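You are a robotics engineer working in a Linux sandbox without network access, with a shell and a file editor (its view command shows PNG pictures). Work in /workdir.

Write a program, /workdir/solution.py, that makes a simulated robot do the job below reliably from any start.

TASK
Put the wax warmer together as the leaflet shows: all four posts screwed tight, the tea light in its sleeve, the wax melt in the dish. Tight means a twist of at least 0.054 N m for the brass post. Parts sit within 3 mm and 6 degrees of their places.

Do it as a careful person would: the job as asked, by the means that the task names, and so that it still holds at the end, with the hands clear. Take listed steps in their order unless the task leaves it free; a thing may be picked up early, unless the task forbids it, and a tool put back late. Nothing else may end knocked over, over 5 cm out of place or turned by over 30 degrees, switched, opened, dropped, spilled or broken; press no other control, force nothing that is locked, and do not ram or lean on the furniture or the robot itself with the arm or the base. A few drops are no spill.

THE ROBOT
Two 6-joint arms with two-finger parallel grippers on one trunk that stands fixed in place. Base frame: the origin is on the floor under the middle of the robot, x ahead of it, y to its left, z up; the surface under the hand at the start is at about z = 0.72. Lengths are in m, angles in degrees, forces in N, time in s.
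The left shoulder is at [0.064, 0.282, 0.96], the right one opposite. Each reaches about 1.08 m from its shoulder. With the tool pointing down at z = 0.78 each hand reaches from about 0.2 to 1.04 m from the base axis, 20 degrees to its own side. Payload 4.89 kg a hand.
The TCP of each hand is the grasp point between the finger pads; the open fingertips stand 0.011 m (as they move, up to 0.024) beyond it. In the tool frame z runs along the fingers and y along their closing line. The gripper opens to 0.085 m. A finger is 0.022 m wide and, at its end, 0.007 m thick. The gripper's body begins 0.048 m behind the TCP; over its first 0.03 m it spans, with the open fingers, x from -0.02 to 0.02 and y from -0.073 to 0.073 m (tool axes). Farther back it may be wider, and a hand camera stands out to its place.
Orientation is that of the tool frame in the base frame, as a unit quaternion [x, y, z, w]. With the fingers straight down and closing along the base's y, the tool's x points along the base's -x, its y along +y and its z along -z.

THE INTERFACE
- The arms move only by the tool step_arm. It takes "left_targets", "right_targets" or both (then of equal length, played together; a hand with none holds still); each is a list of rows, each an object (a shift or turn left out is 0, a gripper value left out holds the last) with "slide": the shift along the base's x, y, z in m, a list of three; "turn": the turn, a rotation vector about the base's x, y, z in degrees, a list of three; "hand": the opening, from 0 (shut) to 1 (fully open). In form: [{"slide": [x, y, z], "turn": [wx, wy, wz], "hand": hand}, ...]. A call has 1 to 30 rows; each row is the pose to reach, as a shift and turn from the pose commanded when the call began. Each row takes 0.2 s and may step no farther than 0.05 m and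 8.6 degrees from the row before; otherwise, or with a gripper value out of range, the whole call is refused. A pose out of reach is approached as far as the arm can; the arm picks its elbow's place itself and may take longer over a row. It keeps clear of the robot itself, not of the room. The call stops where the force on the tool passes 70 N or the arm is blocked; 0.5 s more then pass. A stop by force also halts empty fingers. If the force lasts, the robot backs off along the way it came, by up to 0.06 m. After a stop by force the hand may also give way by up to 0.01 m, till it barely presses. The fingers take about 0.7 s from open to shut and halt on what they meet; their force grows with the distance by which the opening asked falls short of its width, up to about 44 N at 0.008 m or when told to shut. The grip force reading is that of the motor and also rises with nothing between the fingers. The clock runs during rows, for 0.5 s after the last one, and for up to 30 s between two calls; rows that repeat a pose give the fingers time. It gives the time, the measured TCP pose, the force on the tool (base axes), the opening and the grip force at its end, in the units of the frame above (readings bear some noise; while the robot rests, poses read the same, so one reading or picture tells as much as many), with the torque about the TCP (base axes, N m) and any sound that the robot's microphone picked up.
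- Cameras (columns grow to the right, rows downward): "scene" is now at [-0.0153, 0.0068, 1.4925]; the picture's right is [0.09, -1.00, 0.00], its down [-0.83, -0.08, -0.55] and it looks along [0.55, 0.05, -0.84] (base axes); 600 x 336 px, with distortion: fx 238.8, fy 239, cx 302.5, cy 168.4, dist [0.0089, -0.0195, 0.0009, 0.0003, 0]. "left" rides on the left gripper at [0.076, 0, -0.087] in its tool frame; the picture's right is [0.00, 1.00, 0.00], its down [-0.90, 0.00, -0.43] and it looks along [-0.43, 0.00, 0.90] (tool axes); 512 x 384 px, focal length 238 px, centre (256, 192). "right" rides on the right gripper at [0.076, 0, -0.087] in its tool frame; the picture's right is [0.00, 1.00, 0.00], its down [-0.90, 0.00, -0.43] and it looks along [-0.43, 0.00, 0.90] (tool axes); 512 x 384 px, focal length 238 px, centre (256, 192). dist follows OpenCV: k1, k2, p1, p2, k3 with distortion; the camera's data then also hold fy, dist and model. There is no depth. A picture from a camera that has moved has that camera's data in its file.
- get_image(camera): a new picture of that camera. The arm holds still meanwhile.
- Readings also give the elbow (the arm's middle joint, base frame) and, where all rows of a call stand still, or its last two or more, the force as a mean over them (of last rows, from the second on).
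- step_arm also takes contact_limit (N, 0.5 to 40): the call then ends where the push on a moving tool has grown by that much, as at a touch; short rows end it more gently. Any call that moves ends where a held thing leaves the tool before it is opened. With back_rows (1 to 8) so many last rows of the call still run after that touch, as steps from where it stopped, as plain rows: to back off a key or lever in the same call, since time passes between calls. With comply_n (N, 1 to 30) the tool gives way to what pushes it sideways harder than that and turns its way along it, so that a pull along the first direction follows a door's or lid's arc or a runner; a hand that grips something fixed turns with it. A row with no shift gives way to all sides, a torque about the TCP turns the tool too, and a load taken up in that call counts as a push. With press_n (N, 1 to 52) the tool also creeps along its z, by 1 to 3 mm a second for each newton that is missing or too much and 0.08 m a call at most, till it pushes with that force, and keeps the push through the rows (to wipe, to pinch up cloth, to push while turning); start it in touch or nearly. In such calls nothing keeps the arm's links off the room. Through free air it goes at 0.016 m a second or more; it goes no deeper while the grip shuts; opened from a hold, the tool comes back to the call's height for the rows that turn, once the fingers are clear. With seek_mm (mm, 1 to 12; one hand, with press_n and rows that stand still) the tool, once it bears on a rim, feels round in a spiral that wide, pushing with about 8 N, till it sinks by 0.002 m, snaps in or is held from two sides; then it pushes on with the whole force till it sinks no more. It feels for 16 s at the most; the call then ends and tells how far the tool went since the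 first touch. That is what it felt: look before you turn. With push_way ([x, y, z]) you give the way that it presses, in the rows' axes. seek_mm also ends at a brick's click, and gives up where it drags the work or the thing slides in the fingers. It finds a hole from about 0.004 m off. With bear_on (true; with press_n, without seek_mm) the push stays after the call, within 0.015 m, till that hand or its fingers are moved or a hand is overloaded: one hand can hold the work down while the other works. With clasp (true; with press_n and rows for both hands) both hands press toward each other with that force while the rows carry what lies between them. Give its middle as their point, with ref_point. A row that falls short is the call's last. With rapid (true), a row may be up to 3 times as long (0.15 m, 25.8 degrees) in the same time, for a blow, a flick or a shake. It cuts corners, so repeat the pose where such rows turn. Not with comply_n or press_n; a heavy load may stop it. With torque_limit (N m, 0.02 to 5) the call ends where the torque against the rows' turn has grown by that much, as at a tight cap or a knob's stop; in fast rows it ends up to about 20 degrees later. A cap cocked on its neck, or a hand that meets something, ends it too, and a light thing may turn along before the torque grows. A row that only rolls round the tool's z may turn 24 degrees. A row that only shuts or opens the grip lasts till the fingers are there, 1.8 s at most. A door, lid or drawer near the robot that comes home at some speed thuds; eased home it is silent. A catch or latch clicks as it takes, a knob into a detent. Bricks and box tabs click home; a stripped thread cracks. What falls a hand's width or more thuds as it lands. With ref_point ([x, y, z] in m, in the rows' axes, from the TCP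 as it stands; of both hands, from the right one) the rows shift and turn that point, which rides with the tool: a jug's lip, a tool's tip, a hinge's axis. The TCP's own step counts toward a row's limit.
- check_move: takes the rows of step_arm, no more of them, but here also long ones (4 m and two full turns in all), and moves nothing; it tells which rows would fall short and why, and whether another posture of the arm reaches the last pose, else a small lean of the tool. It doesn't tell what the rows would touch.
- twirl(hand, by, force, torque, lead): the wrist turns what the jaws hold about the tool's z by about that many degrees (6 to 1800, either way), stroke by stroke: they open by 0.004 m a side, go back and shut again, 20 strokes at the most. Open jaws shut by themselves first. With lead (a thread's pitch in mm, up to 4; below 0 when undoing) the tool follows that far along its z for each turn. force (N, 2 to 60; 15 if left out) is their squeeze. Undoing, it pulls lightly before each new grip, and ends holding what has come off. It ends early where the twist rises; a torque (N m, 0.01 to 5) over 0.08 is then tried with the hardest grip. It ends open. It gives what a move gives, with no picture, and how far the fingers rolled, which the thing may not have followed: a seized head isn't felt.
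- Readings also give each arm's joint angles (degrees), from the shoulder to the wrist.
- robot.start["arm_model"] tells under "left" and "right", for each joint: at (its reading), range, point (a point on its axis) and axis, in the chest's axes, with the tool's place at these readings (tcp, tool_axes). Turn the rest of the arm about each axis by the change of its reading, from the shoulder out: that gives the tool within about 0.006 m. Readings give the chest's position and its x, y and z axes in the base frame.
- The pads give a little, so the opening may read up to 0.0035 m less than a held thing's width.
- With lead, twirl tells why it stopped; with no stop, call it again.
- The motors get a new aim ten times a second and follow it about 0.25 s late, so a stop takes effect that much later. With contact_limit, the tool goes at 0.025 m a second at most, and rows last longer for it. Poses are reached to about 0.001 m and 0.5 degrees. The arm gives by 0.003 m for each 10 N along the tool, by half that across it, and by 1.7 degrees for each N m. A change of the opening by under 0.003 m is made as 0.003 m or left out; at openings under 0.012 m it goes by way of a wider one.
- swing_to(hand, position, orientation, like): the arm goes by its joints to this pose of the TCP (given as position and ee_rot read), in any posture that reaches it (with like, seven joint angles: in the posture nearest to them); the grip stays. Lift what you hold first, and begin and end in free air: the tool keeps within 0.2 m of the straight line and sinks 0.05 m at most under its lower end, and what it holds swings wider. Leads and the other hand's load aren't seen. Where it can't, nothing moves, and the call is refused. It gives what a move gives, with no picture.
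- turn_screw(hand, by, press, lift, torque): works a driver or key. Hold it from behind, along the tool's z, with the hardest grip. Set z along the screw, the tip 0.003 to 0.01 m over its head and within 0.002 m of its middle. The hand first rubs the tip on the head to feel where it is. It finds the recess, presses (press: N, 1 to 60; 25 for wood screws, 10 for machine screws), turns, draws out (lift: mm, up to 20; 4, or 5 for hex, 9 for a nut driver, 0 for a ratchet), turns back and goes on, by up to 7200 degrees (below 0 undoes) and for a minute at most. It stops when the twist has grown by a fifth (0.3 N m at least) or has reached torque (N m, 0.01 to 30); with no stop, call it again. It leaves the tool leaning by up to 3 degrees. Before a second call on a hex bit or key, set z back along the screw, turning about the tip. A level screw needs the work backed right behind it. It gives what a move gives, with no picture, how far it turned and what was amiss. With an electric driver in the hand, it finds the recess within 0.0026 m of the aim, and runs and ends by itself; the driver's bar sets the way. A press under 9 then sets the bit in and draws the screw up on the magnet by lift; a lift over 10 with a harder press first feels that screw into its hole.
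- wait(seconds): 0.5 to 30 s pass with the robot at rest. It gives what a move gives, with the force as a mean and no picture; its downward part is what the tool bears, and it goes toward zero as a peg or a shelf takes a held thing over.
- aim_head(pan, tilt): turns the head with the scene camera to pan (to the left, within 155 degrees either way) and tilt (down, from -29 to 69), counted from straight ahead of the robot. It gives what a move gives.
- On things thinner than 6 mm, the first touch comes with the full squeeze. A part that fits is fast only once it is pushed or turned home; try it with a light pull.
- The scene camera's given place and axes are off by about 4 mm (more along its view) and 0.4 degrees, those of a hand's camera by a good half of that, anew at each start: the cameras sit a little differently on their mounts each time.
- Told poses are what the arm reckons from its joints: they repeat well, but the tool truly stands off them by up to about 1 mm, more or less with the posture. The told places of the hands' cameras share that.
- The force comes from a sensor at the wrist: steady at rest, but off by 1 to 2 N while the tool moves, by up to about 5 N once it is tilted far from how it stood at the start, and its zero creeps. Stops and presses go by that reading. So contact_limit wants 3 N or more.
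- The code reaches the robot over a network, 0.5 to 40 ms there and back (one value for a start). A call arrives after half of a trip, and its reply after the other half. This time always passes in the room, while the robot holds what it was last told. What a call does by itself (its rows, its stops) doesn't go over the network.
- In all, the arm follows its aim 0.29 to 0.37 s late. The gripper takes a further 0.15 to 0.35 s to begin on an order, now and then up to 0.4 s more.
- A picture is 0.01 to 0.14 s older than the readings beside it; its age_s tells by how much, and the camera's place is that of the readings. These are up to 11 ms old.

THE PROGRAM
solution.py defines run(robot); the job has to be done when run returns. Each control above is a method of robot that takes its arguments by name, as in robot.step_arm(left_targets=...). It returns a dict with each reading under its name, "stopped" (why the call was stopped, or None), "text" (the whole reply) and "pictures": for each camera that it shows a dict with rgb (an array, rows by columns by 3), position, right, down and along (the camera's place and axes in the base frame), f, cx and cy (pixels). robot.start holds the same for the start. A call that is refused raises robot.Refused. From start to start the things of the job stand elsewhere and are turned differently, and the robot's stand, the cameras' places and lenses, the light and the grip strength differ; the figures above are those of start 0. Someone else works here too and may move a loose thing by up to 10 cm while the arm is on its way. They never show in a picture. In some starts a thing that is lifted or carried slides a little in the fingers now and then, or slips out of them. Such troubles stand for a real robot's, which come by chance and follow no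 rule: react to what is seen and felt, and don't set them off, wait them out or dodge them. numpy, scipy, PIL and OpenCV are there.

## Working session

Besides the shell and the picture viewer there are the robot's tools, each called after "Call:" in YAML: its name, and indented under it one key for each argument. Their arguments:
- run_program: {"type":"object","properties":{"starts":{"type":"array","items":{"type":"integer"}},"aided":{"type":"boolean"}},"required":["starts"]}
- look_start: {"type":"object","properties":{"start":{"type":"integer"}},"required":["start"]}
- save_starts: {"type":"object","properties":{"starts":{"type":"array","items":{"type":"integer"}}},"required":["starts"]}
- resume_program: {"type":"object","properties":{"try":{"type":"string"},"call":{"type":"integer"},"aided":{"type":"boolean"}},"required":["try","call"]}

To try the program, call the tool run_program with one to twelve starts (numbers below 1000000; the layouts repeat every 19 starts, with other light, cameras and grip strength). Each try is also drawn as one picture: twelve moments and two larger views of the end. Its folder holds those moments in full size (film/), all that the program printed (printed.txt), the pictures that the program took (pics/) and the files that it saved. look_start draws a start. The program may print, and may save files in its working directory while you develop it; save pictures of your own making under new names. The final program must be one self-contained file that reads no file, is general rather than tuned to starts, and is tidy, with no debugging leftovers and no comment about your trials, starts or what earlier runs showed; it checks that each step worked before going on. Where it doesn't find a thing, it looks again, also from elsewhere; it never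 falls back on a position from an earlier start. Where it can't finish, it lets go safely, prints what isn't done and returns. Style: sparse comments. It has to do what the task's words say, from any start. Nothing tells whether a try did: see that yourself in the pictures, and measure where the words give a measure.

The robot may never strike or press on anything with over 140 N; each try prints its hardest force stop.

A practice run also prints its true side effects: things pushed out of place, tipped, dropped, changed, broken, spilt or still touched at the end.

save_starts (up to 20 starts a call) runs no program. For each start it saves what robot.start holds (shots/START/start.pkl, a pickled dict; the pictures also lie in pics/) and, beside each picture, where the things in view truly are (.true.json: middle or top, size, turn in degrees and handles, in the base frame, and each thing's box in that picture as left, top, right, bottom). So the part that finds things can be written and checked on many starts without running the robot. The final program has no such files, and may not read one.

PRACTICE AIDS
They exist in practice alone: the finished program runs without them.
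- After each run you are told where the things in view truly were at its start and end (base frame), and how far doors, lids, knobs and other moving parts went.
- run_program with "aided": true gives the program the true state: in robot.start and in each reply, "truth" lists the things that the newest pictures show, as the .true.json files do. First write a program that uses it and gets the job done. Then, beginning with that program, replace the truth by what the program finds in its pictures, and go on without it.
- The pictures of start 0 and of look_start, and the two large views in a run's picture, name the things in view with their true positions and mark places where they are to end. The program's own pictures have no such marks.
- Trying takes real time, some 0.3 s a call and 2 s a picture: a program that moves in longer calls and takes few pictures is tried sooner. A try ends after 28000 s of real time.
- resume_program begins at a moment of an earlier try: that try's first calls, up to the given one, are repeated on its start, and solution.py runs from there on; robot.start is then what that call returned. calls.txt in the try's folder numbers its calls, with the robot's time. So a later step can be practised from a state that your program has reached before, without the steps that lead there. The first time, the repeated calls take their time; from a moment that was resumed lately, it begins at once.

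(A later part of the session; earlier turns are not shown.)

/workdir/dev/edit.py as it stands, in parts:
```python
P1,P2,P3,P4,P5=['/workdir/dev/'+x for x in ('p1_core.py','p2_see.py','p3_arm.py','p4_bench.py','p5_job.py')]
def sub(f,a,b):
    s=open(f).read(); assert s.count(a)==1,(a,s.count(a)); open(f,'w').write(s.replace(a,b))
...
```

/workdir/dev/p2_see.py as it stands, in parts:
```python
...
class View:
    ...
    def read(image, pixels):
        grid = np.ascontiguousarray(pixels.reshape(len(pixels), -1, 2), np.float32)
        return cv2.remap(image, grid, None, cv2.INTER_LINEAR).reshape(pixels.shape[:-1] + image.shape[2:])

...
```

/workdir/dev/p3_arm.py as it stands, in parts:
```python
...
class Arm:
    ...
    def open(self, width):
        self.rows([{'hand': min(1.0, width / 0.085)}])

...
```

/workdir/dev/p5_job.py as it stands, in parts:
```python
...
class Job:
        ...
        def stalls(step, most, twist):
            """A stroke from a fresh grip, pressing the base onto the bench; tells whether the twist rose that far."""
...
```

```bash
cd /workdir; sed -n 1,330p dev/p5_job.py
```

```text
# ---------------------------------------------------------------- the job

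HOVER = 0.055
PARKED = np.array([0.22, 0.26, 1.27])
TRIES = 14


class Job:
    def __init__(self, robot):
        self.robot, self.arm, self.left, self.bench = robot, Arm(robot, 'right'), Arm(robot, 'left'), Bench()
        self.lens = np.array([0.076, 0.0, -0.087]), self.arm.axes.T @ camera_pose(robot.start['pictures']['right'])[1]
        self.holding = self.held = self.grip = None  # the held part's name, its pose in the tool frame and its width
        self.misses = []  # the tool's poses at which a grasp or a fitting failed

    # -- looking

    def look(self):
        arm = self.arm
        picture = self.robot.get_image(camera='right')['pictures']['right']
        spheres = hand_spheres(arm.width)
        spheres = spheres[spheres[:, 2] > -0.09]
        blockers = np.c_[arm.position + spheres[:, :3] @ arm.axes.T, 1.3 * spheres[:, 3]]
        return View(picture, (arm.position + arm.axes @ self.lens[0], arm.axes @ self.lens[1]), blockers)

    def tour(self, poses):
        """A picture from each of these poses that the arm can get to."""
        for position, axes in poses:
            obstacles = self.bench.obstacles()
            if self.arm.clearance(obstacles, position, axes, 0.085) < 0.005:
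                continue
            try:
                self.arm.travel(obstacles, position, axes, hand=None if self.held else 0.085)
            except NoWay:
                continue
            yield self.look()

    def overviews(self):
        stations = (-0.13, -0.22, 0), (-0.1, -0.08, 30), (-0.08, -0.42, -10), (-0.2, -0.25, 0), (-0.05, -0.2, 70)
        return self.tour((self.bench.rack.at([x, y, 0.3]), aim(rad(heading))) for x, y, heading in stations)

    def close_views(self, place, height):
        """Pictures of a place from three sides."""
        outward, obstacles, poses = bearing(place - self.arm.root), self.bench.obstacles(), []
        for roll in (110, 0, -110):
            headings = outward + rad(roll) * np.array([1, 0.7, 0.45, 0.25])
            stances = chain(product(headings[:3], ((0, 0.015, 0), (0, 0.04, 15), (0.03, 0.08, 25))),
                            product(headings, [(0.02, 0.13, 35)]))
            options = [(np.r_[place[:2], self.bench.floor + height + rise] - back * way(heading), aim(heading, rad(pitch)))
                       for heading, (rise, back, pitch) in stances]
            poses += [pose for pose in options if self.arm.clearance(obstacles, *pose, 0.085) > 0.02][:1]
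        return list(self.tour(poses))

    def find_rack(self):
        """Finds the rack and the leaflet behind it."""
        bench, first = self.bench, View(self.robot.start['pictures']['scene'])
        places = lattice(np.arange(0.45, 0.95, 0.005), np.arange(-0.1, 0.5, 0.005), BENCH)
        beside = min(0.02, self.left.position[1] - 0.25)
        stations = (0.49, beside, 25), (0.45, beside + 0.03, 10), (0.49, beside - 0.07, 35)
        for view in self.tour((np.array([x, y, 1.06]), aim(0, rad(pitch))) for x, y, pitch in stations):
            for guess in spot([first, view], MODELS['rack'], places, count=3):
                bench.rack = guess
                bench.rack = fit([view], scan([view], bench.filled_rack(), 0.025))
                if bench.rack.support > 0.35:
                    sheet = MODELS['leaflet']
                    behind = bench.rack.position + lattice(np.arange(0.02, 0.12, 0.003), np.arange(-0.32, -0.06, 0.003), 0)
                    turns = [(spin(angle), sheet.face.mean(0)[2]) for angle in rad(ticks(8, 1))]
                    for bench.leaflet in spot([first, view], sheet, behind + sheet.face.mean(0) * [1, 1, 0], turns, 1):
                        return
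            bench.rack = None
        raise Trouble('the rack or the leaflet is not to be seen')

    def calibrate(self):
        """Finds the base, and from four views of it the camera's true seat on the hand and the bench's height."""
        bench, arm = self.bench, self.arm
        for overview in self.overviews():
            bench.base = None
            bench.survey(overview)
            for guess in bench.guesses('base', bench.mask(overview, []))[:1]:
                bench.base, sightings, outward = guess, [], bearing(guess.position - arm.root)
                stances = (0, -25, 0.09), (-100, 0, 0.08), (0, 30, 0.07), (100, 0, 0.08)
                for view in self.tour((bench.base.position + height * UP, aim(outward + rad(roll), rad(pitch)))
                                      for roll, pitch, height in stances * 3):
                    found = scan([view], bench.warmer(), 0.02, rise=0.014)
                    found = fit([view], scan([view], found, 0.003, spins(45, 3)), rise=0.005)
                    if found.support < 0.35:
                        break
                    bench.base = replace(found, position=np.r_[found.position[:2], bench.floor])
                    sightings = sightings[-3:] + [(view, found)]
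                    if len(sightings) == 4:
                        mount, base, misfit = calibrate(sightings)
                        if misfit < 3:
                            self.lens = self.lens[0] + self.lens[1] @ mount[:3], self.lens[1] @ turn(mount[3:])
                            bench.base, bench.floor = base, base.position[2]
                            bench.rack.position[2] = bench.floor
                            return True
        raise Trouble('the base is not to be seen')

    @staticmethod
    def sight(view, thing, cover=(), turning=False):
        """The thing as a close picture shows it at or about its last place; None if it is not there."""
        found = fit([view], scan([view], thing, 0.015, spins(6 * turning, 2), cover), cover=cover)
        unmoved = fit([view], thing, cover=cover)
        if unmoved.support > found.support - 0.03:
            found = unmoved
        if found.support < SURE:
            places = thing.middle + lattice(ticks(0.13, 0.004), ticks(0.13, 0.004), 0)
            for guess in [found] * turning + spot([view], thing.model, places, [(thing.axes, 0.0)], 2):
                other = fit([view], scan([view], guess, 0.012, spins(180 * turning, 4), cover), cover=cover)
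                if other.support > max(found.support, SEEN) + 0.05:
                    found = other
        return found if found.support > SEEN else None

    def sight_warmer(self, view):
        """Brings the base's place up to date; tells whether it was still where the arm took it to be."""
        bench, before = self.bench, self.bench.base
        others = self.tour((before.position + [x, y, 0.2], aim(bearing(before.position - self.arm.root)))
                           for x, y in ((0, 0), (0.05, 0.05), (-0.03, 0.1), (-0.03, -0.1), (-0.1, 0)))
        for moved, view in enumerate(chain([view], others)):
            found = self.sight(view, bench.warmer(), [self.carried()] if self.held else [], turning=True)
            if found:
                bench.base = found
                return not moved and gap(found.position, before.position) < 0.01 and abs(wrap(found.yaw - before.yaw)) < 0.2
        raise Trouble('the base is not to be seen')

    def inspect(self, name, place):
        """The part's pose, however it lies about this place; None if it is not there."""
        bench = self.bench
        for _ in range(2):
            near_warmer = gap(place, bench.base.position) < 0.12
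            views = self.close_views(place, 0.13 + near_warmer * (0.02 + 0.3 * PARTS[name].seat))
            if len(views) < 2:
                return None
            if near_warmer:
                cover = [] if name == 'post' else [bench.seat(name)]
                warmer = fit(views, scan(views, bench.warmer(), 0.008, spins(6, 2), cover), cover=cover)
                if warmer.support > 0.3:
                    bench.base = warmer
                else:
                    self.sight_warmer(self.look())
                if found := bench.in_seat(name, views):
                    return found
            found = bench.make_out(name, views, place)
            if not found or found.support < 0.3:
                return None
            place, off = found.middle, gap(found.middle, place)
            if off < 0.045:
                break
        return found if found.support > 0.4 else None

    def locate(self, name):
        """Finds the part: standing on the bench or, if it has been handled, wherever it has ended up."""
        bench, views = self.bench, []
        if name in bench.astray:
            bench.loose.pop(name, None)
        for view in self.overviews():
            if name in bench.survey(view):
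                return bench.loose[name]
            if name in bench.astray and not views:
                if found := self.inspect(name, bench.astray[name]):
                    return found
                if name != 'post':
                    del bench.astray[name]
            views.append(bench.mask(view, bench.lookalikes(name)))
        hints = spot(views, MODELS[name], bench.places(0.005), bench.rests(name), 3) if views else []
        for place in [hint.middle for hint in hints] + [bench.base.position]:
            if found := self.inspect(name, place):
                bench.astray[name] = found.middle
                return found
        raise Trouble(f'the {name} is not to be seen')

    # -- handling

    def carried(self):
        """The held thing, in the base frame."""
        arm = self.arm
        return Thing(self.held.model, arm.position + arm.axes @ self.held.position, arm.axes @ self.held.axes)

    def note_held(self, position, axes):
        part = PARTS[self.holding]
        self.held = Thing(MODELS[self.holding], position, axes)
        rings = [circle(max(0.0, part.radius - 0.007), z, 12 if part.radius > 0.01 else 1)
                 for z in np.linspace(0.007, part.height - 0.007, 1 + int(part.height / 0.014))]
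        self.arm.load = np.pad(self.held.at(np.vstack(rings)), ((0, 0), (0, 1)), constant_values=0.008)

    def sight_held(self, view):
        """Corrects the held thing's pose if the picture shows that it has slid in the fingers."""
        arm, believed = self.arm, self.carried()
        turns = rad(ticks(14, 2))[:, None] * (UP if self.holding == 'top ring' else arm.axes[:, 1])
        found = fit([view], scan([view], believed, 0.008, turns, rise=0.016), 0.003, 0.03)
        if found.support > max(SURE, fit([view], believed, 0.001, 0.01).support + 0.15):
            self.note_held((found.position - arm.position) @ arm.axes, arm.axes.T @ found.axes)

    def has_hold(self):
        return self.arm.width > self.grip - 0.005

    def check_hold(self):
        if not self.has_hold():
            raise Trouble(f'the {self.holding} has left the fingers')

    def best(self, obstacles, positions, axes, costs, width, heights, away=UP):
        """Which of the poses is cheapest, given room at these heights on the way to it; also that room."""
        arm, positions, axes = self.arm, np.array(positions), np.array(axes)

        def likeness(position, frame):
            return np.exp(-((positions - position) ** 2).sum(1) / 0.03 ** 2) * ((axes * frame).sum((1, 2)) > 2.85)

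        room = np.min([arm.clearance(obstacles, positions + height * away, axes, width, load=np.zeros((0, 4)))
                       for height in heights], axis=0)
        merit = 30 * np.minimum(room, 0.04) + 70 * np.minimum(room, 0.025) + 200 * np.minimum(room, 0.006)
        merit -= costs + 0.1 * np.abs(arm.posture(positions, axes)[2]) + 1.5 * sum(likeness(*miss) for miss in self.misses)
        for _ in range(25):
            choice = int(np.argmax(merit))
            if room[choice] < -0.03 or arm.reaches(positions[choice] + np.outer(heights[::-1], away), axes[choice]):
                return choice, room[choice]
            merit -= 10 * likeness(positions[choice], axes[choice])
        return choice, -1.0

    @staticmethod
    def holds(name, upright):
        """Ways to hold a part: the fingertips' height on it, their pitch to its axis, and how far they stay back."""
        tips = [PARTS[name].tips]
        if name == 'top ring':
            return product(tips, [0], [0])
        if name != 'post':
            return chain(product(tips, [0, 15, 25, 35, 40, 45, 50, -15, -25, -35, -45], [0]),
                         product(tips, [35, 37.5, 40, 45], [0.01]))
        if upright:
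            return product(tips, range(30, 70, 5), [0])
        return product(tips + [0.008, 0.028, 0.041, 0.067], [*range(-130, -39, 10), *range(30, 131, 10)], [0])

    def side_grasps(self, name, thing):
        """Grasps across the part's axis, each with its cost."""
        part, ring = PARTS[name], name == 'top ring'
        for height, pitch, back in self.holds(name, thing.upright):
            axes = aim(QUARTER / 2, rad(pitch))
            position = (height + 0.008) * UP + (0.008 - tip_reach(part.grip)) * axes[:, 2] + 0.0364 * ring * axes[:, 1]
            position -= back * way(QUARTER / 2)
            for angle in np.arange(0, 360, 90 if ring else 2 if back else 5):
                turned = replace(thing, axes=thing.axes @ spin(rad(angle)))
                frame = turned.axes @ axes
                if frame[2, 2] < -0.3 and (ring or abs(frame[2, 1]) < 0.1):
                    lowest = (turned.at(position) + tip_reach(part.grip) * frame[:, 2])[2] - 0.011 * abs(frame[2, 0])
                    lift = max(0.0, self.bench.floor + 0.0012 - lowest)
                    cost = (0.04 * abs(pitch) + 2 * (pitch != 0) - 1.2 * (name == 'post' and -76 < pitch < 0)
                            + 100 * (lift + back) + 30 * abs(height - part.tips) + 10 * abs(frame[2, 1]))
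                    yield Grasp(turned, position + lift * turned.axes[2], axes, part.grip), cost

    @staticmethod
    def end_grasps(post):
        """Grasps of a lying post by its two shoulders, just over pin and stud, each with its cost."""
        grip = SHOULDER - STUD
        for side, aside, angle in product((-1, 1), (-0.006, 0, 0.006), range(0, 360, 5)):
            axes, turned = turn([side * QUARTER, 0, 0]), replace(post, axes=post.axes @ spin(rad(angle)))
            position = (STUD + grip / 2) * UP - (tip_reach(grip) + 0.0026) * axes[:, 2] + aside * axes[:, 0]
            lean = np.arccos(-(turned.axes @ axes)[2, 2])
            if lean < rad(22):
                yield Grasp(turned, position, axes, grip), 3 * lean + 100 * abs(aside)

    def choose_grasp(self, name, options, spares):
        """The handiest of the grasps, opened as wide as there is room for."""
        grasps, costs = zip(*options)
        poses = [each.thing.at(each.position) for each in grasps], [each.thing.axes @ each.axes for each in grasps]
        costs = np.array(costs) + [0.1 * (3 - np.trace(frame.T @ self.arm.axes)) for frame in poses[1]]
        away = grasps[0].thing.axes[:, 2] if name == 'top ring' else UP
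        for width in grasps[0].grip + np.array(spares):
            choice, room = self.best(self.bench.obstacles(name), *poses, costs, width, (0, 0.025, HOVER), away)
            if room > 0.01:
                break
        return grasps[choice]._replace(width=width, away=away, room=room)

    def plan_grasp(self, name, thing):
        kinds, plans = [(self.side_grasps(name, thing), (0.016 if name in ('post', 'top ring') else 0.022, 0.009))], []
        if name == 'post' and abs(thing.axes[2, 2]) < 0.3:
            kinds.append((self.end_grasps(thing), (0.009,)))
        for options, spares in kinds:
            options = list(options)
            if options and not any(plan.room > -0.002 for plan in plans):
                plans.append(self.choose_grasp(name, options, spares))
        if not any(plan.room > (-0.005 if name == 'top ring' else -0.03) for plan in plans):
            raise NoWay(f'the {name} lies so that it cannot be gripped')
        return max(plans, key=lambda plan: plan.room)

    def sight_again(self, name, thing):
        """The part as it is seen from just over it, or None."""
        bench, view = self.bench, self.look()
        if name in bench.astray:
            return thing if fit([view], thing, 0.001, 0.01, [bench.warmer()]).support > 0.25 else None
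        if name != 'post':
            return self.sight(view, thing, [bench.warmer()], turning=name == 'top ring')
        slot = int(np.argmin(np.linalg.norm(bench.rack.at(SLOTS) - thing.position, axis=1)))
        rack = fit([view], scan([view], bench.filled_rack(slot), 0.012))
        if rack.support < SEEN:
            return None
        bench.rack = rack
        return replace(thing, position=rack.at(SLOTS[slot]))

    def pick(self, name, thing):
        arm, bench = self.arm, self.bench
        for _ in range(4):
            bench.loose[name] = thing
            planned, position, axes, grip, width, away, _ = self.plan_grasp(name, thing)
            arm.travel(bench.obstacles(), planned.at(position) + HOVER * away, planned.axes @ axes, hand=width)
            thing = self.sight_again(name, planned)
            if thing is None:
                bench.letdowns.append(planned.position)
                raise Trouble(f'the {name} is not where it seemed to be')
            if gap(planned.position, thing.position) < 0.008 and np.trace(planned.axes.T @ thing.axes) > 2.98:
                break
        else:
            raise Trouble(f'the {name} does not stay in one place')
        bench.loose[name], bench.astray[name] = thing, thing.middle
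        goal, frame = thing.at(position), thing.axes @ axes
        self.misses.append((goal, frame))
        arm.line(goal + 0.04 * away, frame)
        arm.settle(goal + 0.04 * away, frame)
        if arm.touch(goal, frame, step=0.005, force=6) and np.linalg.norm(goal - arm.position) > 0.003:
            raise Trouble(f'the fingers met something on their way round the {name}')
        arm.settle(goal, frame)
        if abs(arm.close() - grip) > 0.004:
            raise Trouble(f'the fingers did not close on the {name}')
        foot = (thing.position - arm.position) @ arm.axes
        self.holding, self.grip = name, grip
        self.note_held(np.r_[foot[0], -position @ axes[:, 1], foot[2]], arm.axes.T @ thing.axes)
        del bench.loose[name]
        arm.line(arm.position + 0.045 * UP, frame, step=0.012)
        self.check_hold()
        self.misses.pop()
```

```bash
cd /workdir; sed -n 330,650p dev/p5_job.py; cat dev/build.sh; cat dev/wrap.py; cat dev/edit.py
```

```text
    def pose_for(self, position, axes):
        """The tool's pose that puts the held thing there."""
        frame = axes @ self.held.axes.T
        return position - frame @ self.held.position, frame

    def release(self, rise):
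        arm, name = self.arm, self.holding
        self.bench.astray[name] = self.carried().middle
        self.holding, self.held, arm.load = None, None, arm.load[:0]
        arm.open(self.grip + (0.018 if name == 'post' else 0.008))
        arm.line(arm.position + rise * UP, step=0.015)

    def set_down(self):
        """Puts the held thing on a free, handy spot of the bench: upright, unless it is a post that is lying."""
        arm, bench, name = self.arm, self.bench, self.holding
        obstacles, now, height = bench.obstacles(), self.carried(), PARTS[name].height / 2
        centre, pitch = self.held.at(height * UP), np.arctan2(-self.held.axes[0, 2], -self.held.axes[2, 2])
        if name == 'post' and not now.upright:
            pitch, height = wrap(pitch + QUARTER, np.pi) * (self.grip == PARTS[name].grip), POST_RADIUS
        places = bench.places(0.025, inset=0.08)
        places = places[places[:, 0] < bench.rack.position[0] - 0.04]
        room = obstacles.distance(places + 0.005 * UP)
        frames = [aim(heading, pitch) for heading in rad(ticks(170, 20))]
        poses = [(place + height * UP - frame @ centre, frame)
                 for place in places[room >= min(0.09, np.quantile(room, 0.9))] for frame in frames]
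        costs = [5 * gap(place, now.position) + 2 * gap(place, arm.root) + 0.2 * (3 - np.trace(frame.T @ arm.axes))
                 for place, frame in poses]
        choice, room = self.best(obstacles, *zip(*poses), np.array(costs), self.grip + 0.01, (0.003, HOVER))
        if room < -0.015:
            raise NoWay(f'there is no room to put the {name} down')
        position, axes = poses[choice]
        arm.travel(obstacles, position + 0.045 * UP, axes)
        self.check_hold()
        arm.touch(position - 0.006 * UP, axes, step=0.002)
        bench.loose[name] = self.carried()
        self.release(HOVER)

    def has_caught(self, weight):
        """Lifts the held thing off its rim; tells whether the base came along, as with a post that is in its thread."""
        arm, rise = self.arm, PARTS[self.holding].rim + 0.003
        arm.line(arm.position + rise * UP, step=0.006)
        return self.holding == 'post' and arm.weight() > weight + 2 and arm.touch(arm.position - 2 * rise * UP, force=3)

    def feel_in(self, position, axes):
        """Lowers the held thing into its seat, which lies lower than the rim round it."""
        arm, name = self.arm, self.holding
        rim, ahead = PARTS[name].rim, bearing(axes[:, 1]) + QUARTER
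        levels, start, weight = [rim], 0.018, arm.weight()
        if arm.touch(position + start * UP, axes, step=0.005, force=5):
            if self.has_caught(weight):
                return
            raise Trouble(f'the {name} met something over its seat')
        for far, angle in ((0, 0), (2.5, 0), (2.5, 180), (0, 0), (2.5, 60), (2.5, 240), (2.5, 120), (2.5, 300), (5, 0), (5, 180)):
            aimed = position + 0.001 * far * way(ahead + rad(angle))
            arm.settle(aimed + start * UP, axes)
            self.check_hold()
            met = arm.touch(aimed - 0.005 * UP, axes)
            self.check_hold()
            if not met:
                raise Trouble(f'the {name} met nothing')
            if name == 'wax melt':
                return
            levels.append(arm.position[2] - position[2])
            level = max(levels[-3:])
            if levels[-1] > level - 0.7 * rim:
                arm.stir()
            if arm.position[2] - position[2] < level - rim / 2 or self.has_caught(weight):
                return
            start = arm.position[2] - position[2]
        raise Trouble(f'the {name} does not go in')

    def place(self, holes=(None,)):
        """Puts the held thing in its seat; a post goes into the handiest of the holes, which is given back."""
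        arm, bench, name = self.arm, self.bench, self.holding
        part = PARTS[name]
        above = 0.04 if name == 'post' else max(0.103 - part.seat, 0.008) + 0.025
        options = list(product(holes, rad(np.arange(0, 360, 10.0 if name == 'post' else 90.0))))

        def pose(hole, angle):
            seat = bench.seat(name, hole)
            return self.pose_for(seat.position, seat.axes @ spin(angle))

        for _ in range(4):
            poses = [pose(*option) for option in options]
            costs = [0.2 * (3 - np.trace(frame.T @ arm.axes)) - 10 * bench.seat(name, hole).position[0]
                     for (hole, _), (_, frame) in zip(options, poses)]
            choice, room = self.best(bench.obstacles('base'), *zip(*poses), np.array(costs), part.grip + 0.01, (0, above))
            if room < -0.015:
                raise NoWay(f'there is no room to put the {name} in')
            position, axes = poses[choice]
            back = (0.8 * part.radius + 0.075 * max(0.0, axes[2, 0])) * unit(axes[:, 0] * [1, 1, 0])
            lookouts = [position - share * back + (above + rise) * UP for share in (1, 0.5, 0) for rise in (0, 0.03, 0.06)]
            rooms = arm.clearance(bench.obstacles(), lookouts, [axes] * len(lookouts), arm.width)
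            arm.travel(bench.obstacles(), lookouts[np.argmax(np.minimum(rooms, 0.005))], axes)
            self.check_hold()
            view = self.look()
            if name != 'post':
                self.sight_held(view)
            if self.sight_warmer(view):
                break
        else:
            raise Trouble('the base does not stay in one place')
        position, axes = pose(*options[choice])
        self.misses.append((position, axes))
        arm.travel(bench.obstacles(), position + above * UP, axes)
        arm.settle(position + above * UP, axes)
        self.feel_in(position, axes)
        self.misses.pop()
        self.release(0.045 if name == 'post' else above + 0.02)
        return options[choice][0]

    def make_room(self, name, thing):
        """Moves the nearest loose part away if it keeps the fingers from the thing; tells whether it did."""
        bench = self.bench
        if name not in bench.astray or self.plan_grasp(name, thing).room > 0:
            return False
        gaps = {other: gap(each.position, thing.middle) - PARTS[other].radius
                for other, each in bench.loose.items() if other != name}
        if min(gaps.values(), default=1) > PARTS[name].radius + 0.025:
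            return False
        bench.loose[name] = thing
        nearest = min(gaps, key=gaps.get)
        self.pick(nearest, bench.loose[nearest])
        self.set_down()
        del bench.astray[nearest]
        return True

    # -- the posts

    def set_post(self):
        """Stands a post in a free hole: one that has gone astray, else the next from the rack."""
        bench = self.bench
        holes = bench.free_holes()
        if 'post' not in bench.astray:
            slot = bench.stock.pop(0)
            try:
                self.pick('post', Thing(MODELS['post'], bench.rack.at(SLOTS[slot]), np.eye(3)))
            finally:
                if 'post' not in bench.astray:
                    bench.stock.append(slot)
        else:
            post = self.locate('post')
            for hole in holes:
                if post.upright and np.linalg.norm(post.position - bench.seat('post', hole).position + 0.002 * UP) < 0.004:
                    bench.posts[hole] = PARTS['post'].seat
                    return
            if self.make_room('post', post):
                return
            self.pick('post', post)
        if -self.held.position @ self.held.axes[:, 2] < 0.035 or self.held.axes[2, 2] > -0.24:
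            self.set_down()
        else:
            bench.posts[self.place(holes)] = PARTS['post'].seat

    def tighten(self, hole):
        arm, bench = self.arm, self.bench
        rolls = rad(np.arange(162, -163, -9.0))
        height = (SHOULDER - 0.024 + tip_reach(0.012)) * UP
        for _ in range(4):
            grasp = bench.seat('post', hole).position + height
            headings = arm.posture(grasp[None], aim(0)[None])[1][0] + rolls
            foot = bench.posts.pop(hole)
            room = arm.clearance(bench.obstacles(), [grasp] * len(rolls), [aim(heading) for heading in headings], 0.022)
            bench.posts[hole] = foot
            free = max(np.split(np.arange(len(rolls)), np.flatnonzero(room < 0.006)), key=len)
            free = free[room[free] >= 0.006]
            if len(free) < 10:
                raise NoWay('there is no room to turn the post')
            first, last = headings[free[0]], headings[free[-1]]
            arm.travel(bench.obstacles(), grasp + 0.04 * UP, aim(first), hand=0.03)
            if self.sight_warmer(self.look()):
                break
        else:
            raise Trouble('the base does not stay in one place')
        grasp = bench.seat('post', hole).position + height
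        bench.astray['post'] = grasp
        del bench.posts[hole]
        arm.settle(grasp + 0.04 * UP, aim(first))
        if arm.touch(grasp, aim(first), step=0.005, force=6):
            raise Trouble('the fingers met something on their way round the post')
        arm.settle(grasp, aim(first))
        twist = self.screw(*np.degrees([first, last]))
        print(f'Post {len(bench.posts) + 1} is tight: it bore {twist:.3f} N m.')
        bench.posts[hole] = SCREWED_IN
        del bench.astray['post']
        arm.open(0.03)
        arm.line(arm.position + 0.05 * UP)

    def screw(self, first, last):
        """Turns the post between the fingers in, in strokes from the first heading to the last; gives the twist it bore."""
        arm, turned = self.arm, 0.0

        def heading():
            return np.degrees(arm.unfold(arm.position, arm.axes)[5])

        def regrip():
            arm.open(0.022)
            if heading() - last < 50:
                back = first - heading()
                arm.rows([{'turn': [0, 0, angle]} for angle in [*np.linspace(0, back, int(back / 23) + 2)[1:], back]])
            if abs(arm.close() - PARTS['post'].grip) > 0.004:
                raise Trouble('the fingers did not close on the post')

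        def stalls(step, most, twist):
            """A stroke from a fresh grip, pressing the base onto the bench; tells whether the twist rose that far."""
            nonlocal turned
            regrip()
            before = heading()
            stroke = [{'turn': [0, 0, -angle]} for angle in np.arange(step, min(most, before - last + 3), step)]
            stopped = arm.rows(stroke, torque_limit=twist, press_n=5)['stopped']
            turned += before - heading()
            return 'torque' in (stopped or '')

        for _ in range(15):
            if stalls(23, 360, 0.07) if turned < 1150 else stalls(11, 330, TIGHT):
                for twist in (1.7 * TIGHT, 1.45 * TIGHT, 1.2 * TIGHT):
                    if stalls(5, 41, twist) and stalls(5, 41, twist):
                        return twist
            if turned > 2300:
                break
        raise Trouble('the post does not come tight')

    def mount_post(self):
        """Takes one post a step further; tells whether it is tight."""
        for hole, foot in self.bench.posts.items():
            if foot != SCREWED_IN:
                self.tighten(hole)
                return True
        self.set_post()
        return False

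    # -- the other parts

    def fit_part(self, name):
        """Takes the part a step further; tells whether it is seen to sit in its place."""
        bench, thing = self.bench, self.locate(name)
        off = thing.position - bench.seat(name).position
        if np.hypot(*off[:2]) < 0.0025 and abs(off[2]) < 0.003 and thing.axes[2, 2] > np.cos(rad(5)):
            print(f'The {name} is in its place, {1000 * np.linalg.norm(off):.1f} mm off.')
            bench.fitted.append(name)
            del bench.astray[name]
            return True
        if not self.make_room(name, thing):
            self.pick(name, thing)
            if self.held.axes[2, 2] > -0.99:
                self.set_down()
            else:
                self.place()
        return False

    # -- troubles

    def regroup(self):
        """Gets the hand empty and clear."""
        arm, clear = self.arm, self.bench.floor + 0.14
        arm.call('wait', seconds=1)
        if not self.held:
            arm.open(arm.width + 0.012)
        elif not self.has_hold():
            self.release(0.0)
        arm.line(np.r_[arm.position[:2], max(arm.position[2], clear)], step=0.015)
        if self.held:
            self.set_down()

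    def persist(self, step, *arguments):
        """Repeats a step until it tells that it is done, getting clear after each trouble."""
        troubled = False
        for _ in range(TRIES):
            try:
                if troubled:
                    self.regroup()
                troubled = False
                if step(*arguments):
                    return
            except Trouble as trouble:
                print(f'Trouble: {trouble}.')
                troubled = True
        raise Trouble('too many tries')

    def park_left(self):
        """Takes the idle arm round the shelf's front and out of the other's way."""
        middle, half = np.array(SHELF_FRONT)
        shelf = Obstacles(self.bench.floor, [(self.bench.rack.position + middle, np.eye(3), half)])
        with suppress(NoWay):
            self.left.follow(self.left.route(shelf, PARKED, aim(0), self.left.width, margin=0.04), contact_limit=8)

    def assemble(self):
        self.left.line(np.r_[self.left.position[:2], 1.13], step=0.04)
        self.find_rack()
        self.park_left()
        self.persist(self.calibrate)
        for _ in HOLES:
            self.persist(self.mount_post)
        for name in list(PARTS)[1:]:
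            self.persist(self.fit_part, name)

    def withdraw(self):
        arm = self.arm
        try:
            if self.held:
                self.regroup()
        except Trouble:
            if self.held:
                arm.touch(np.r_[arm.position[:2], self.bench.floor], step=0.004)
                self.release(HOVER)
        arm.open(arm.width + 0.012)
        arm.line(np.r_[arm.position[:2], max(arm.position[2], self.bench.floor + 0.24)])


def run(robot):
    job = Job(robot)
    try:
        job.assemble()
        print('The wax warmer is assembled.')
    except (Trouble, robot.Refused) as trouble:
        posts = len(HOLES) - list(job.bench.posts.values()).count(SCREWED_IN)
        missing = [f'{posts} of the posts'] * (posts > 0) + [name for name in list(PARTS)[1:] if name not in job.bench.fitted]
        print(f'Gave up ({trouble}). Not done: {", ".join(missing)}.')
    job.withdraw()
#!/bin/bash
cd /workdir; cat dev/p1_core.py dev/p2_see.py dev/p3_arm.py dev/p4_bench.py dev/p5_job.py > solution.py
for f in "$@"; do cat $f >> solution.py; done
python3 -m py_compile solution.py && wc -l solution.py


# ---- dev wrapper
import pickle, traceback, sys, time
_N = {'tea light': 'tea light', 'sleeve': 'amber glass sleeve', 'top ring': 'top ring', 'dish': 'melt dish', 'wax melt': 'wax melt', 'base': 'warmer base', 'post': 'brass post'}
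np.set_printoptions(precision=1, suppress=True, linewidth=220)
class _D: n = 0; truth = []; job = None; last = {}; r = None
def log(*a):
    t = _D.job.arm.state['t'] if _D.job else 0
    with open('log.txt', 'a') as f: f.write('%6.1f ' % t + ' '.join(str(x) for x in a) + '\n')
_print = print
def print(*a):
    log('PRINT', *a, 'call', _D.r.calls)
    if not a[0].startswith(('Post', 'The ')) or 'assembled' in a[0]: _print(*a)
class _R:
    def __init__(s, r): s.r = r; s.start = r.start; s.Refused = r.Refused; s.calls = 0; _D.r = s
    def __getattr__(s, k):
        def f(**a):
            r = getattr(s.r, k)(**a); s.calls += 1
            for l in r.get('text', '').split('\n'):
                if 'sound' in l or 'heard' in l or 'microphone' in l or 'leant' in l or 'rubbed' in l: log('SOUND', l)
                elif ':' not in l and 'pics' not in l and l[:25] not in _D.last: _D.last[l[:25]] = 1; log('TEXT', l)
            if k == 'get_image':
                cam = a['camera']; q = dict(r['pictures'][cam]); q['truth'] = _D.truth = r.get('truth', []); j = _D.job
                q['state'] = {x: v for x, v in j.arm.state.items() if x not in ('pictures', 'arm_model', 'truth')}
                q['rgb'] = cv2.imencode('.png', q['rgb'])[1]; q['lens'] = j.lens; q['job'] = _dump(j)
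                tag = '_'.join([fr.name for fr in traceback.extract_stack() if fr.name in vars(Job) and fr.name not in ('look', 'persist', 'tour', 'assemble')][-2:])
                pickle.dump(q, open('%03d_%s.pkl' % (_D.n, tag), 'wb')); log('pic', _D.n, tag, 'call', s.calls); _D.n += 1
                for t in _D.truth:
                    if t['name'] in _N.values() and t['name'] != 'brass post' or 'leaflet' in t['name']:
                        o = _D.last.get(t['name'])
                        if o and gap(o['centre'], t['centre']) > 0.006: log('   truth moved', t['name'], o['centre'], t['centre'], o.get('yaw'), t.get('yaw'), 'tilt', t.get('tilt'))
                        _D.last[t['name']] = t
            elif r.get('stopped') and ('contact_limit' not in a and 'torque_limit' not in a or 'left the tool' in r['stopped']): log('STOP', r['stopped'], 'call', s.calls)
            return r
        return f
def _dump(j):
    T = lambda t: t and (t.position, t.axes, t.support)
    b = j.bench
    return dict(floor=b.floor, rack=T(b.rack), leaflet=T(b.leaflet), base=T(b.base), stock=list(b.stock), posts=dict(b.posts), loose={k: T(v) for k, v in b.loose.items()}, fitted=list(b.fitted), held=T(j.held), holding=j.holding, astray=dict(b.astray), load=j.arm.load)
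def _err(t, name=None):
    if not isinstance(t, Thing): return t
    name = name or next((k for k, m in MODELS.items() if m.shape is t.model.shape), 'base' if t.model.colour is CLAY else 'rack')
    c = [x for x in _D.truth if x['name'] == _N.get(name)]
    s = '%s s%.2f %s tilt %.1f' % (name, t.support, np.round(t.position * 1000, 1), np.degrees(np.arccos(min(1, t.axes[2, 2]))))
    if c:
        m = t.at([0, 0, PARTS[name].height / 2 if name in PARTS else 0.013])
        x = min(c, key=lambda x: gap(x['centre'], m))
        s += ' err %s true tilt %s' % ((m - x['centre']) * 1000, x.get('tilt', 0))
        if name in ('base', 'top ring'): s += ' yaw %.0f' % np.degrees(wrap(t.yaw - rad(x['yaw'] + 45), QUARTER))
    return s
def _trace(cls, name, after):
    f = getattr(cls, name); static = isinstance(vars(cls)[name], staticmethod)
    def w(*a, **k):
        t0 = time.process_time(); r = f(*a, **k); dt = time.process_time() - t0
        log(name, after(a[0], a[1:], r), 'cpu %.0f' % dt if dt > 5 else ''); return r
    setattr(cls, name, staticmethod(w) if static else w)
_trace(Job, 'find_rack', lambda s, a, r: (s.bench.rack.position * 1000, round(s.bench.rack.support, 2), s.bench.leaflet.position * 1000, round(np.degrees(s.bench.leaflet.yaw)), round(s.bench.leaflet.support, 2)))
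_trace(Job, 'calibrate', lambda s, a, r: ((s.lens[0] - [0.076, 0, -0.087]) * 1000, round(s.bench.floor, 4)))
_trace(Bench, 'survey', lambda s, a, r: '; '.join(k + ' %.2f' % v.support + _err(v).partition('err')[2].partition('true')[0] for k, v in s.loose.items()))
_trace(Bench, 'make_out', lambda s, a, r: '%d views %s' % (len(a[1]), _err(r)))
_trace(Bench, 'in_seat', lambda s, a, r: _err(r))
_trace(Job, 'sight', lambda s, a, r: _err(r)); _trace(Job, 'sight_again', lambda s, a, r: _err(r))
_trace(Job, 'best', lambda s, a, r: 'room %.3f tool %s heading %.0f' % (r[1], np.round(np.array(a[2][r[0]])[:, 2] * 10), np.degrees(bearing(-np.array(a[2][r[0]])[:, 0]))))
_trace(Job, 'plan_grasp', lambda s, a, r: '%s at %s pitch %.0f w %.3f room %.3f' % (a[0], r.position * 1000, np.degrees(np.arctan2(r.axes[:, 2] @ way(np.array(QUARTER / 2)), -r.axes[2, 2])), r.width, r.room))
_trace(Arm, 'touch', lambda s, a, r: (r, (s.position - a[0]) * 1000, s.reading('ft_force'), s.width))
_trace(Arm, 'close', lambda s, a, r: (r, s.reading('finger_force')))
_trace(Job, 'pick', lambda s, a, r: a[0]); _trace(Job, 'place', lambda s, a, r: r); _trace(Job, 'set_down', lambda s, a, r: a); _trace(Job, 'make_room', lambda s, a, r: r)
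_stir = Arm.stir
def _stir2(s):
    p = s.position; _stir(s); log('stir', (s.position - p) * 1000, s.reading('ft_force'))
Arm.stir = _stir2
_rows = Arm.rows
def _rows2(s, rows, **k):
    r = _rows(s, rows, **k)
    if 'press_n' in k and 'turn' in rows[-1]: log('   turn', len(rows), rows[-1]['turn'][2], bool(r['stopped']), 'h %.0f' % np.degrees(s.unfold(s.position, s.axes)[5]), 'M', s.reading('moment')[2], 'z %.4f' % s.position[2], s.reading('ft_force'))
    return r
Arm.rows = _rows2
_init = Job.__init__
def _init2(s, robot): _init(s, robot); _D.job = s
Job.__init__ = _init2
_run = run
def run(robot):
    try: _run(_R(robot))
    except Exception: log(traceback.format_exc()); _print(traceback.format_exc()[-200:])
P1,P2,P3,P4,P5=['/workdir/dev/'+x for x in ('p1_core.py','p2_see.py','p3_arm.py','p4_bench.py','p5_job.py')]
def sub(f,a,b):
    s=open(f).read(); assert s.count(a)==1,(a,s.count(a)); open(f,'w').write(s.replace(a,b))
def between(f,a,b,new):
    s=open(f).read(); assert s.count(a)==1,(a,s.count(a)); i=s.index(a); k=s.index(b,i); open(f,'w').write(s[:i]+new+s[k:])
```

```bash
cd /workdir; cp -r dev dev_bak6; cat > /tmp/ed.py <<'EOF'
exec(open('/workdir/dev/edit.py').read())
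sub(P5,"""                    if stalls(5, 41, twist) and stalls(5, 41, twist):
                        return twist
""","""                    if stalls(5, 41, twist) and stalls(5, 41, twist):
                        stalls(4, 21, 0.3)  # the wrist springs back after a stop, so end on a plain forward turn
                        return twist
""")
sub(P5,"torque_limit=twist, press_n=5)","torque_limit=twist, press_n=6)")
EOF
python3 /tmp/ed.py; dev/build.sh; awk 'length>120{print FILENAME": "FNR": "length}' dev/p[1-5]_*.py | wc -l; awk 'length>120{print FILENAME": "FNR": "$0}' dev/p[1-5]_*.py; ls runs | tail -5; grep -n "turn\|PRINT Post" runs/044_start120/log.txt | head -30
```

```text
1518 solution.py
20
dev/p2_see.py: 64:         bench = self.read(self.tint, self.project(lattice(np.arange(0.3, 0.8, 0.01), np.arange(-0.4, 0.4, 0.01), BENCH)))
dev/p2_see.py: 166:         """For each edge sample: its miss in pixels, its clearness, and its rate with each way that the thing can move."""
dev/p2_see.py: 220:     plain = thing.model._replace(colour=(colour, (1.3 * spread[0], 1.3 * spread[1], 9.0)), around=thing.model.around + 9)
dev/p3_arm.py: 181:             rows = list(takewhile(lambda row: np.linalg.norm(row['turn']) < 160, (self.row(start, pose) for pose in poses[:30])))
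dev/p4_bench.py: 86:                 cylinders += [(*self.base.position[:2], PARTS[name].radius, self.floor + PARTS[name].seat + PARTS[name].height)
dev/p4_bench.py: 104:             return [thing for other, thing in self.loose.items() if other != name] + [self.warmer()] * (name in ('sleeve', 'top ring'))
dev/p4_bench.py: 147:             if thing.support > SEEN + 0.08 * (name == 'post') and (name in ('post', 'sleeve') or shows_colour(views, thing)):
dev/p4_bench.py: 156:             grid = [centre + ticks(half, 0.002) for centre, half in zip((*place[:2], self.floor + 0.045), (0.12, 0.12, 0.065))]
dev/p4_bench.py: 160:                 guesses += carve_posts([self.mask(view, self.lookalikes(name)[:1]) for view in views], *grid[:2], grid[2][grid[2] > rim])
dev/p4_bench.py: 206:             if ends[:, 2].mean() - self.floor < BASE_TOP - 0.003 and gap(thing.middle, self.base.position) < BASE_RADIUS:
dev/p5_job.py: 50:             options = [(np.r_[place[:2], self.bench.floor + height + rise] - back * way(heading), aim(heading, rad(pitch)))
dev/p5_job.py: 67:                     behind = bench.rack.position + lattice(np.arange(0.02, 0.12, 0.003), np.arange(-0.32, -0.06, 0.003), 0)
dev/p5_job.py: 124:                 return not moved and gap(found.position, before.position) < 0.01 and abs(wrap(found.yaw - before.yaw)) < 0.2
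dev/p5_job.py: 212:         merit -= costs + 0.1 * np.abs(arm.posture(positions, axes)[2]) + 1.5 * sum(likeness(*miss) for miss in self.misses)
dev/p5_job.py: 383:         for far, angle in ((0, 0), (2.5, 0), (2.5, 180), (0, 0), (2.5, 60), (2.5, 240), (2.5, 120), (2.5, 300), (5, 0), (5, 180)):
dev/p5_job.py: 417:             choice, room = self.best(bench.obstacles('base'), *zip(*poses), np.array(costs), part.grip + 0.01, (0, above))
dev/p5_job.py: 422:             lookouts = [position - share * back + (above + rise) * UP for share in (1, 0.5, 0) for rise in (0, 0.03, 0.06)]
dev/p5_job.py: 474:                 if post.upright and np.linalg.norm(post.position - bench.seat('post', hole).position + 0.002 * UP) < 0.004:
dev/p5_job.py: 520:         """Turns the post between the fingers in, in strokes from the first heading to the last; gives the twist it bore."""
dev/p5_job.py: 648:         missing = [f'{posts} of the posts'] * (posts > 0) + [name for name in list(PARTS)[1:] if name not in job.bench.fitted]
044_start127
044_start128
044_start129
044_start130
044_start131
29: 112.2    turn 14 -322.0 False h -130 M 0.02 z 0.8151 [-0.5, -1.1, 4.8]
31: 123.0    turn 14 -322.0 False h -129 M 0.02 z 0.8127 [-0.8, -0.5, 5.3]
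33: 134.1    turn 14 -322.0 False h -129 M 0.01 z 0.8099 [-1.4, -1.1, 4.5]
35: 144.5    turn 14 -322.0 False h -130 M 0.02 z 0.8068 [-0.8, -0.8, 4.9]
37: 155.6    turn 29 -319.0 True h 56 M -0.08 z 0.8046 [-0.3, 1.5, 1.5]
39: 159.7    turn 8 -40 True h 40 M -0.08 z 0.8045 [0.9, 1.1, 0.8]
41: 163.3    turn 8 -40 True h 36 M -0.09 z 0.8045 [0.2, 0.7, 1.0]
42: 163.3 PRINT Post 1 is tight: it bore 0.092 N m. call 76
60: 230.2    turn 14 -322.0 False h -131 M 0.02 z 0.8151 [2.6, -0.8, 5.4]
62: 241.2    turn 14 -322.0 False h -131 M 0.02 z 0.8123 [-0.4, -1.0, 5.9]
64: 251.8    turn 14 -322.0 False h -130 M 0.01 z 0.8101 [-0.4, -0.3, 4.0]
66: 262.0    turn 14 -322.0 False h -131 M 0.01 z 0.8079 [-0.8, -0.3, 5.6]
68: 271.6    turn 29 -319.0 True h 48 M -0.1 z 0.8060 [0.2, -0.9, 1.7]
70: 275.2    turn 8 -40 True h 40 M -0.06 z 0.8059 [-0.1, -0.3, 0.8]
72: 280.7    turn 8 -40 True h 13 M -0.09 z 0.8054 [-0.1, -0.2, 2.0]
73: 280.7 PRINT Post 2 is tight: it bore 0.092 N m. call 135
91: 357.9    turn 14 -322.0 False h -126 M 0.03 z 0.8146 [-0.9, -0.1, 3.9]
93: 369.0    turn 14 -322.0 False h -126 M 0.03 z 0.8128 [-1.3, -0.4, 6.0]
95: 379.8    turn 14 -322.0 False h -125 M 0.03 z 0.8106 [0.9, 2.5, 3.9]
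97: 390.3    turn 14 -322.0 False h -125 M 0.03 z 0.8086 [0.0, -0.6, 3.9]
99: 400.9    turn 29 -319.0 True h 61 M -0.04 z 0.8072 [0.5, -0.5, 1.6]
101: 405.4    turn 8 -40 True h 45 M -0.07 z 0.8071 [0.1, 0.2, 2.3]
103: 408.6    turn 8 -40 True h 43 M -0.08 z 0.8070 [-0.1, -0.4, 1.6]
104: 408.6 PRINT Post 3 is tight: it bore 0.092 N m. call 199
122: 486.6    turn 14 -322.0 False h -127 M 0.02 z 0.8149 [-1.0, 1.9, 3.0]
124: 496.5    turn 14 -322.0 False h -126 M 0.02 z 0.8130 [-1.3, 1.8, 3.1]
126: 507.0    turn 14 -322.0 False h -127 M 0.02 z 0.8109 [-0.4, 2.4, 3.5]
128: 518.4    turn 14 -322.0 False h -126 M 0.03 z 0.8090 [-0.6, -0.1, 3.9]
130: 529.2    turn 29 -319.0 True h 62 M -0.04 z 0.8075 [-0.3, -0.1, 1.4]
132: 532.8    turn 8 -40 True h 54 M -0.06 z 0.8074 [0.1, 0.0, 1.5]
```

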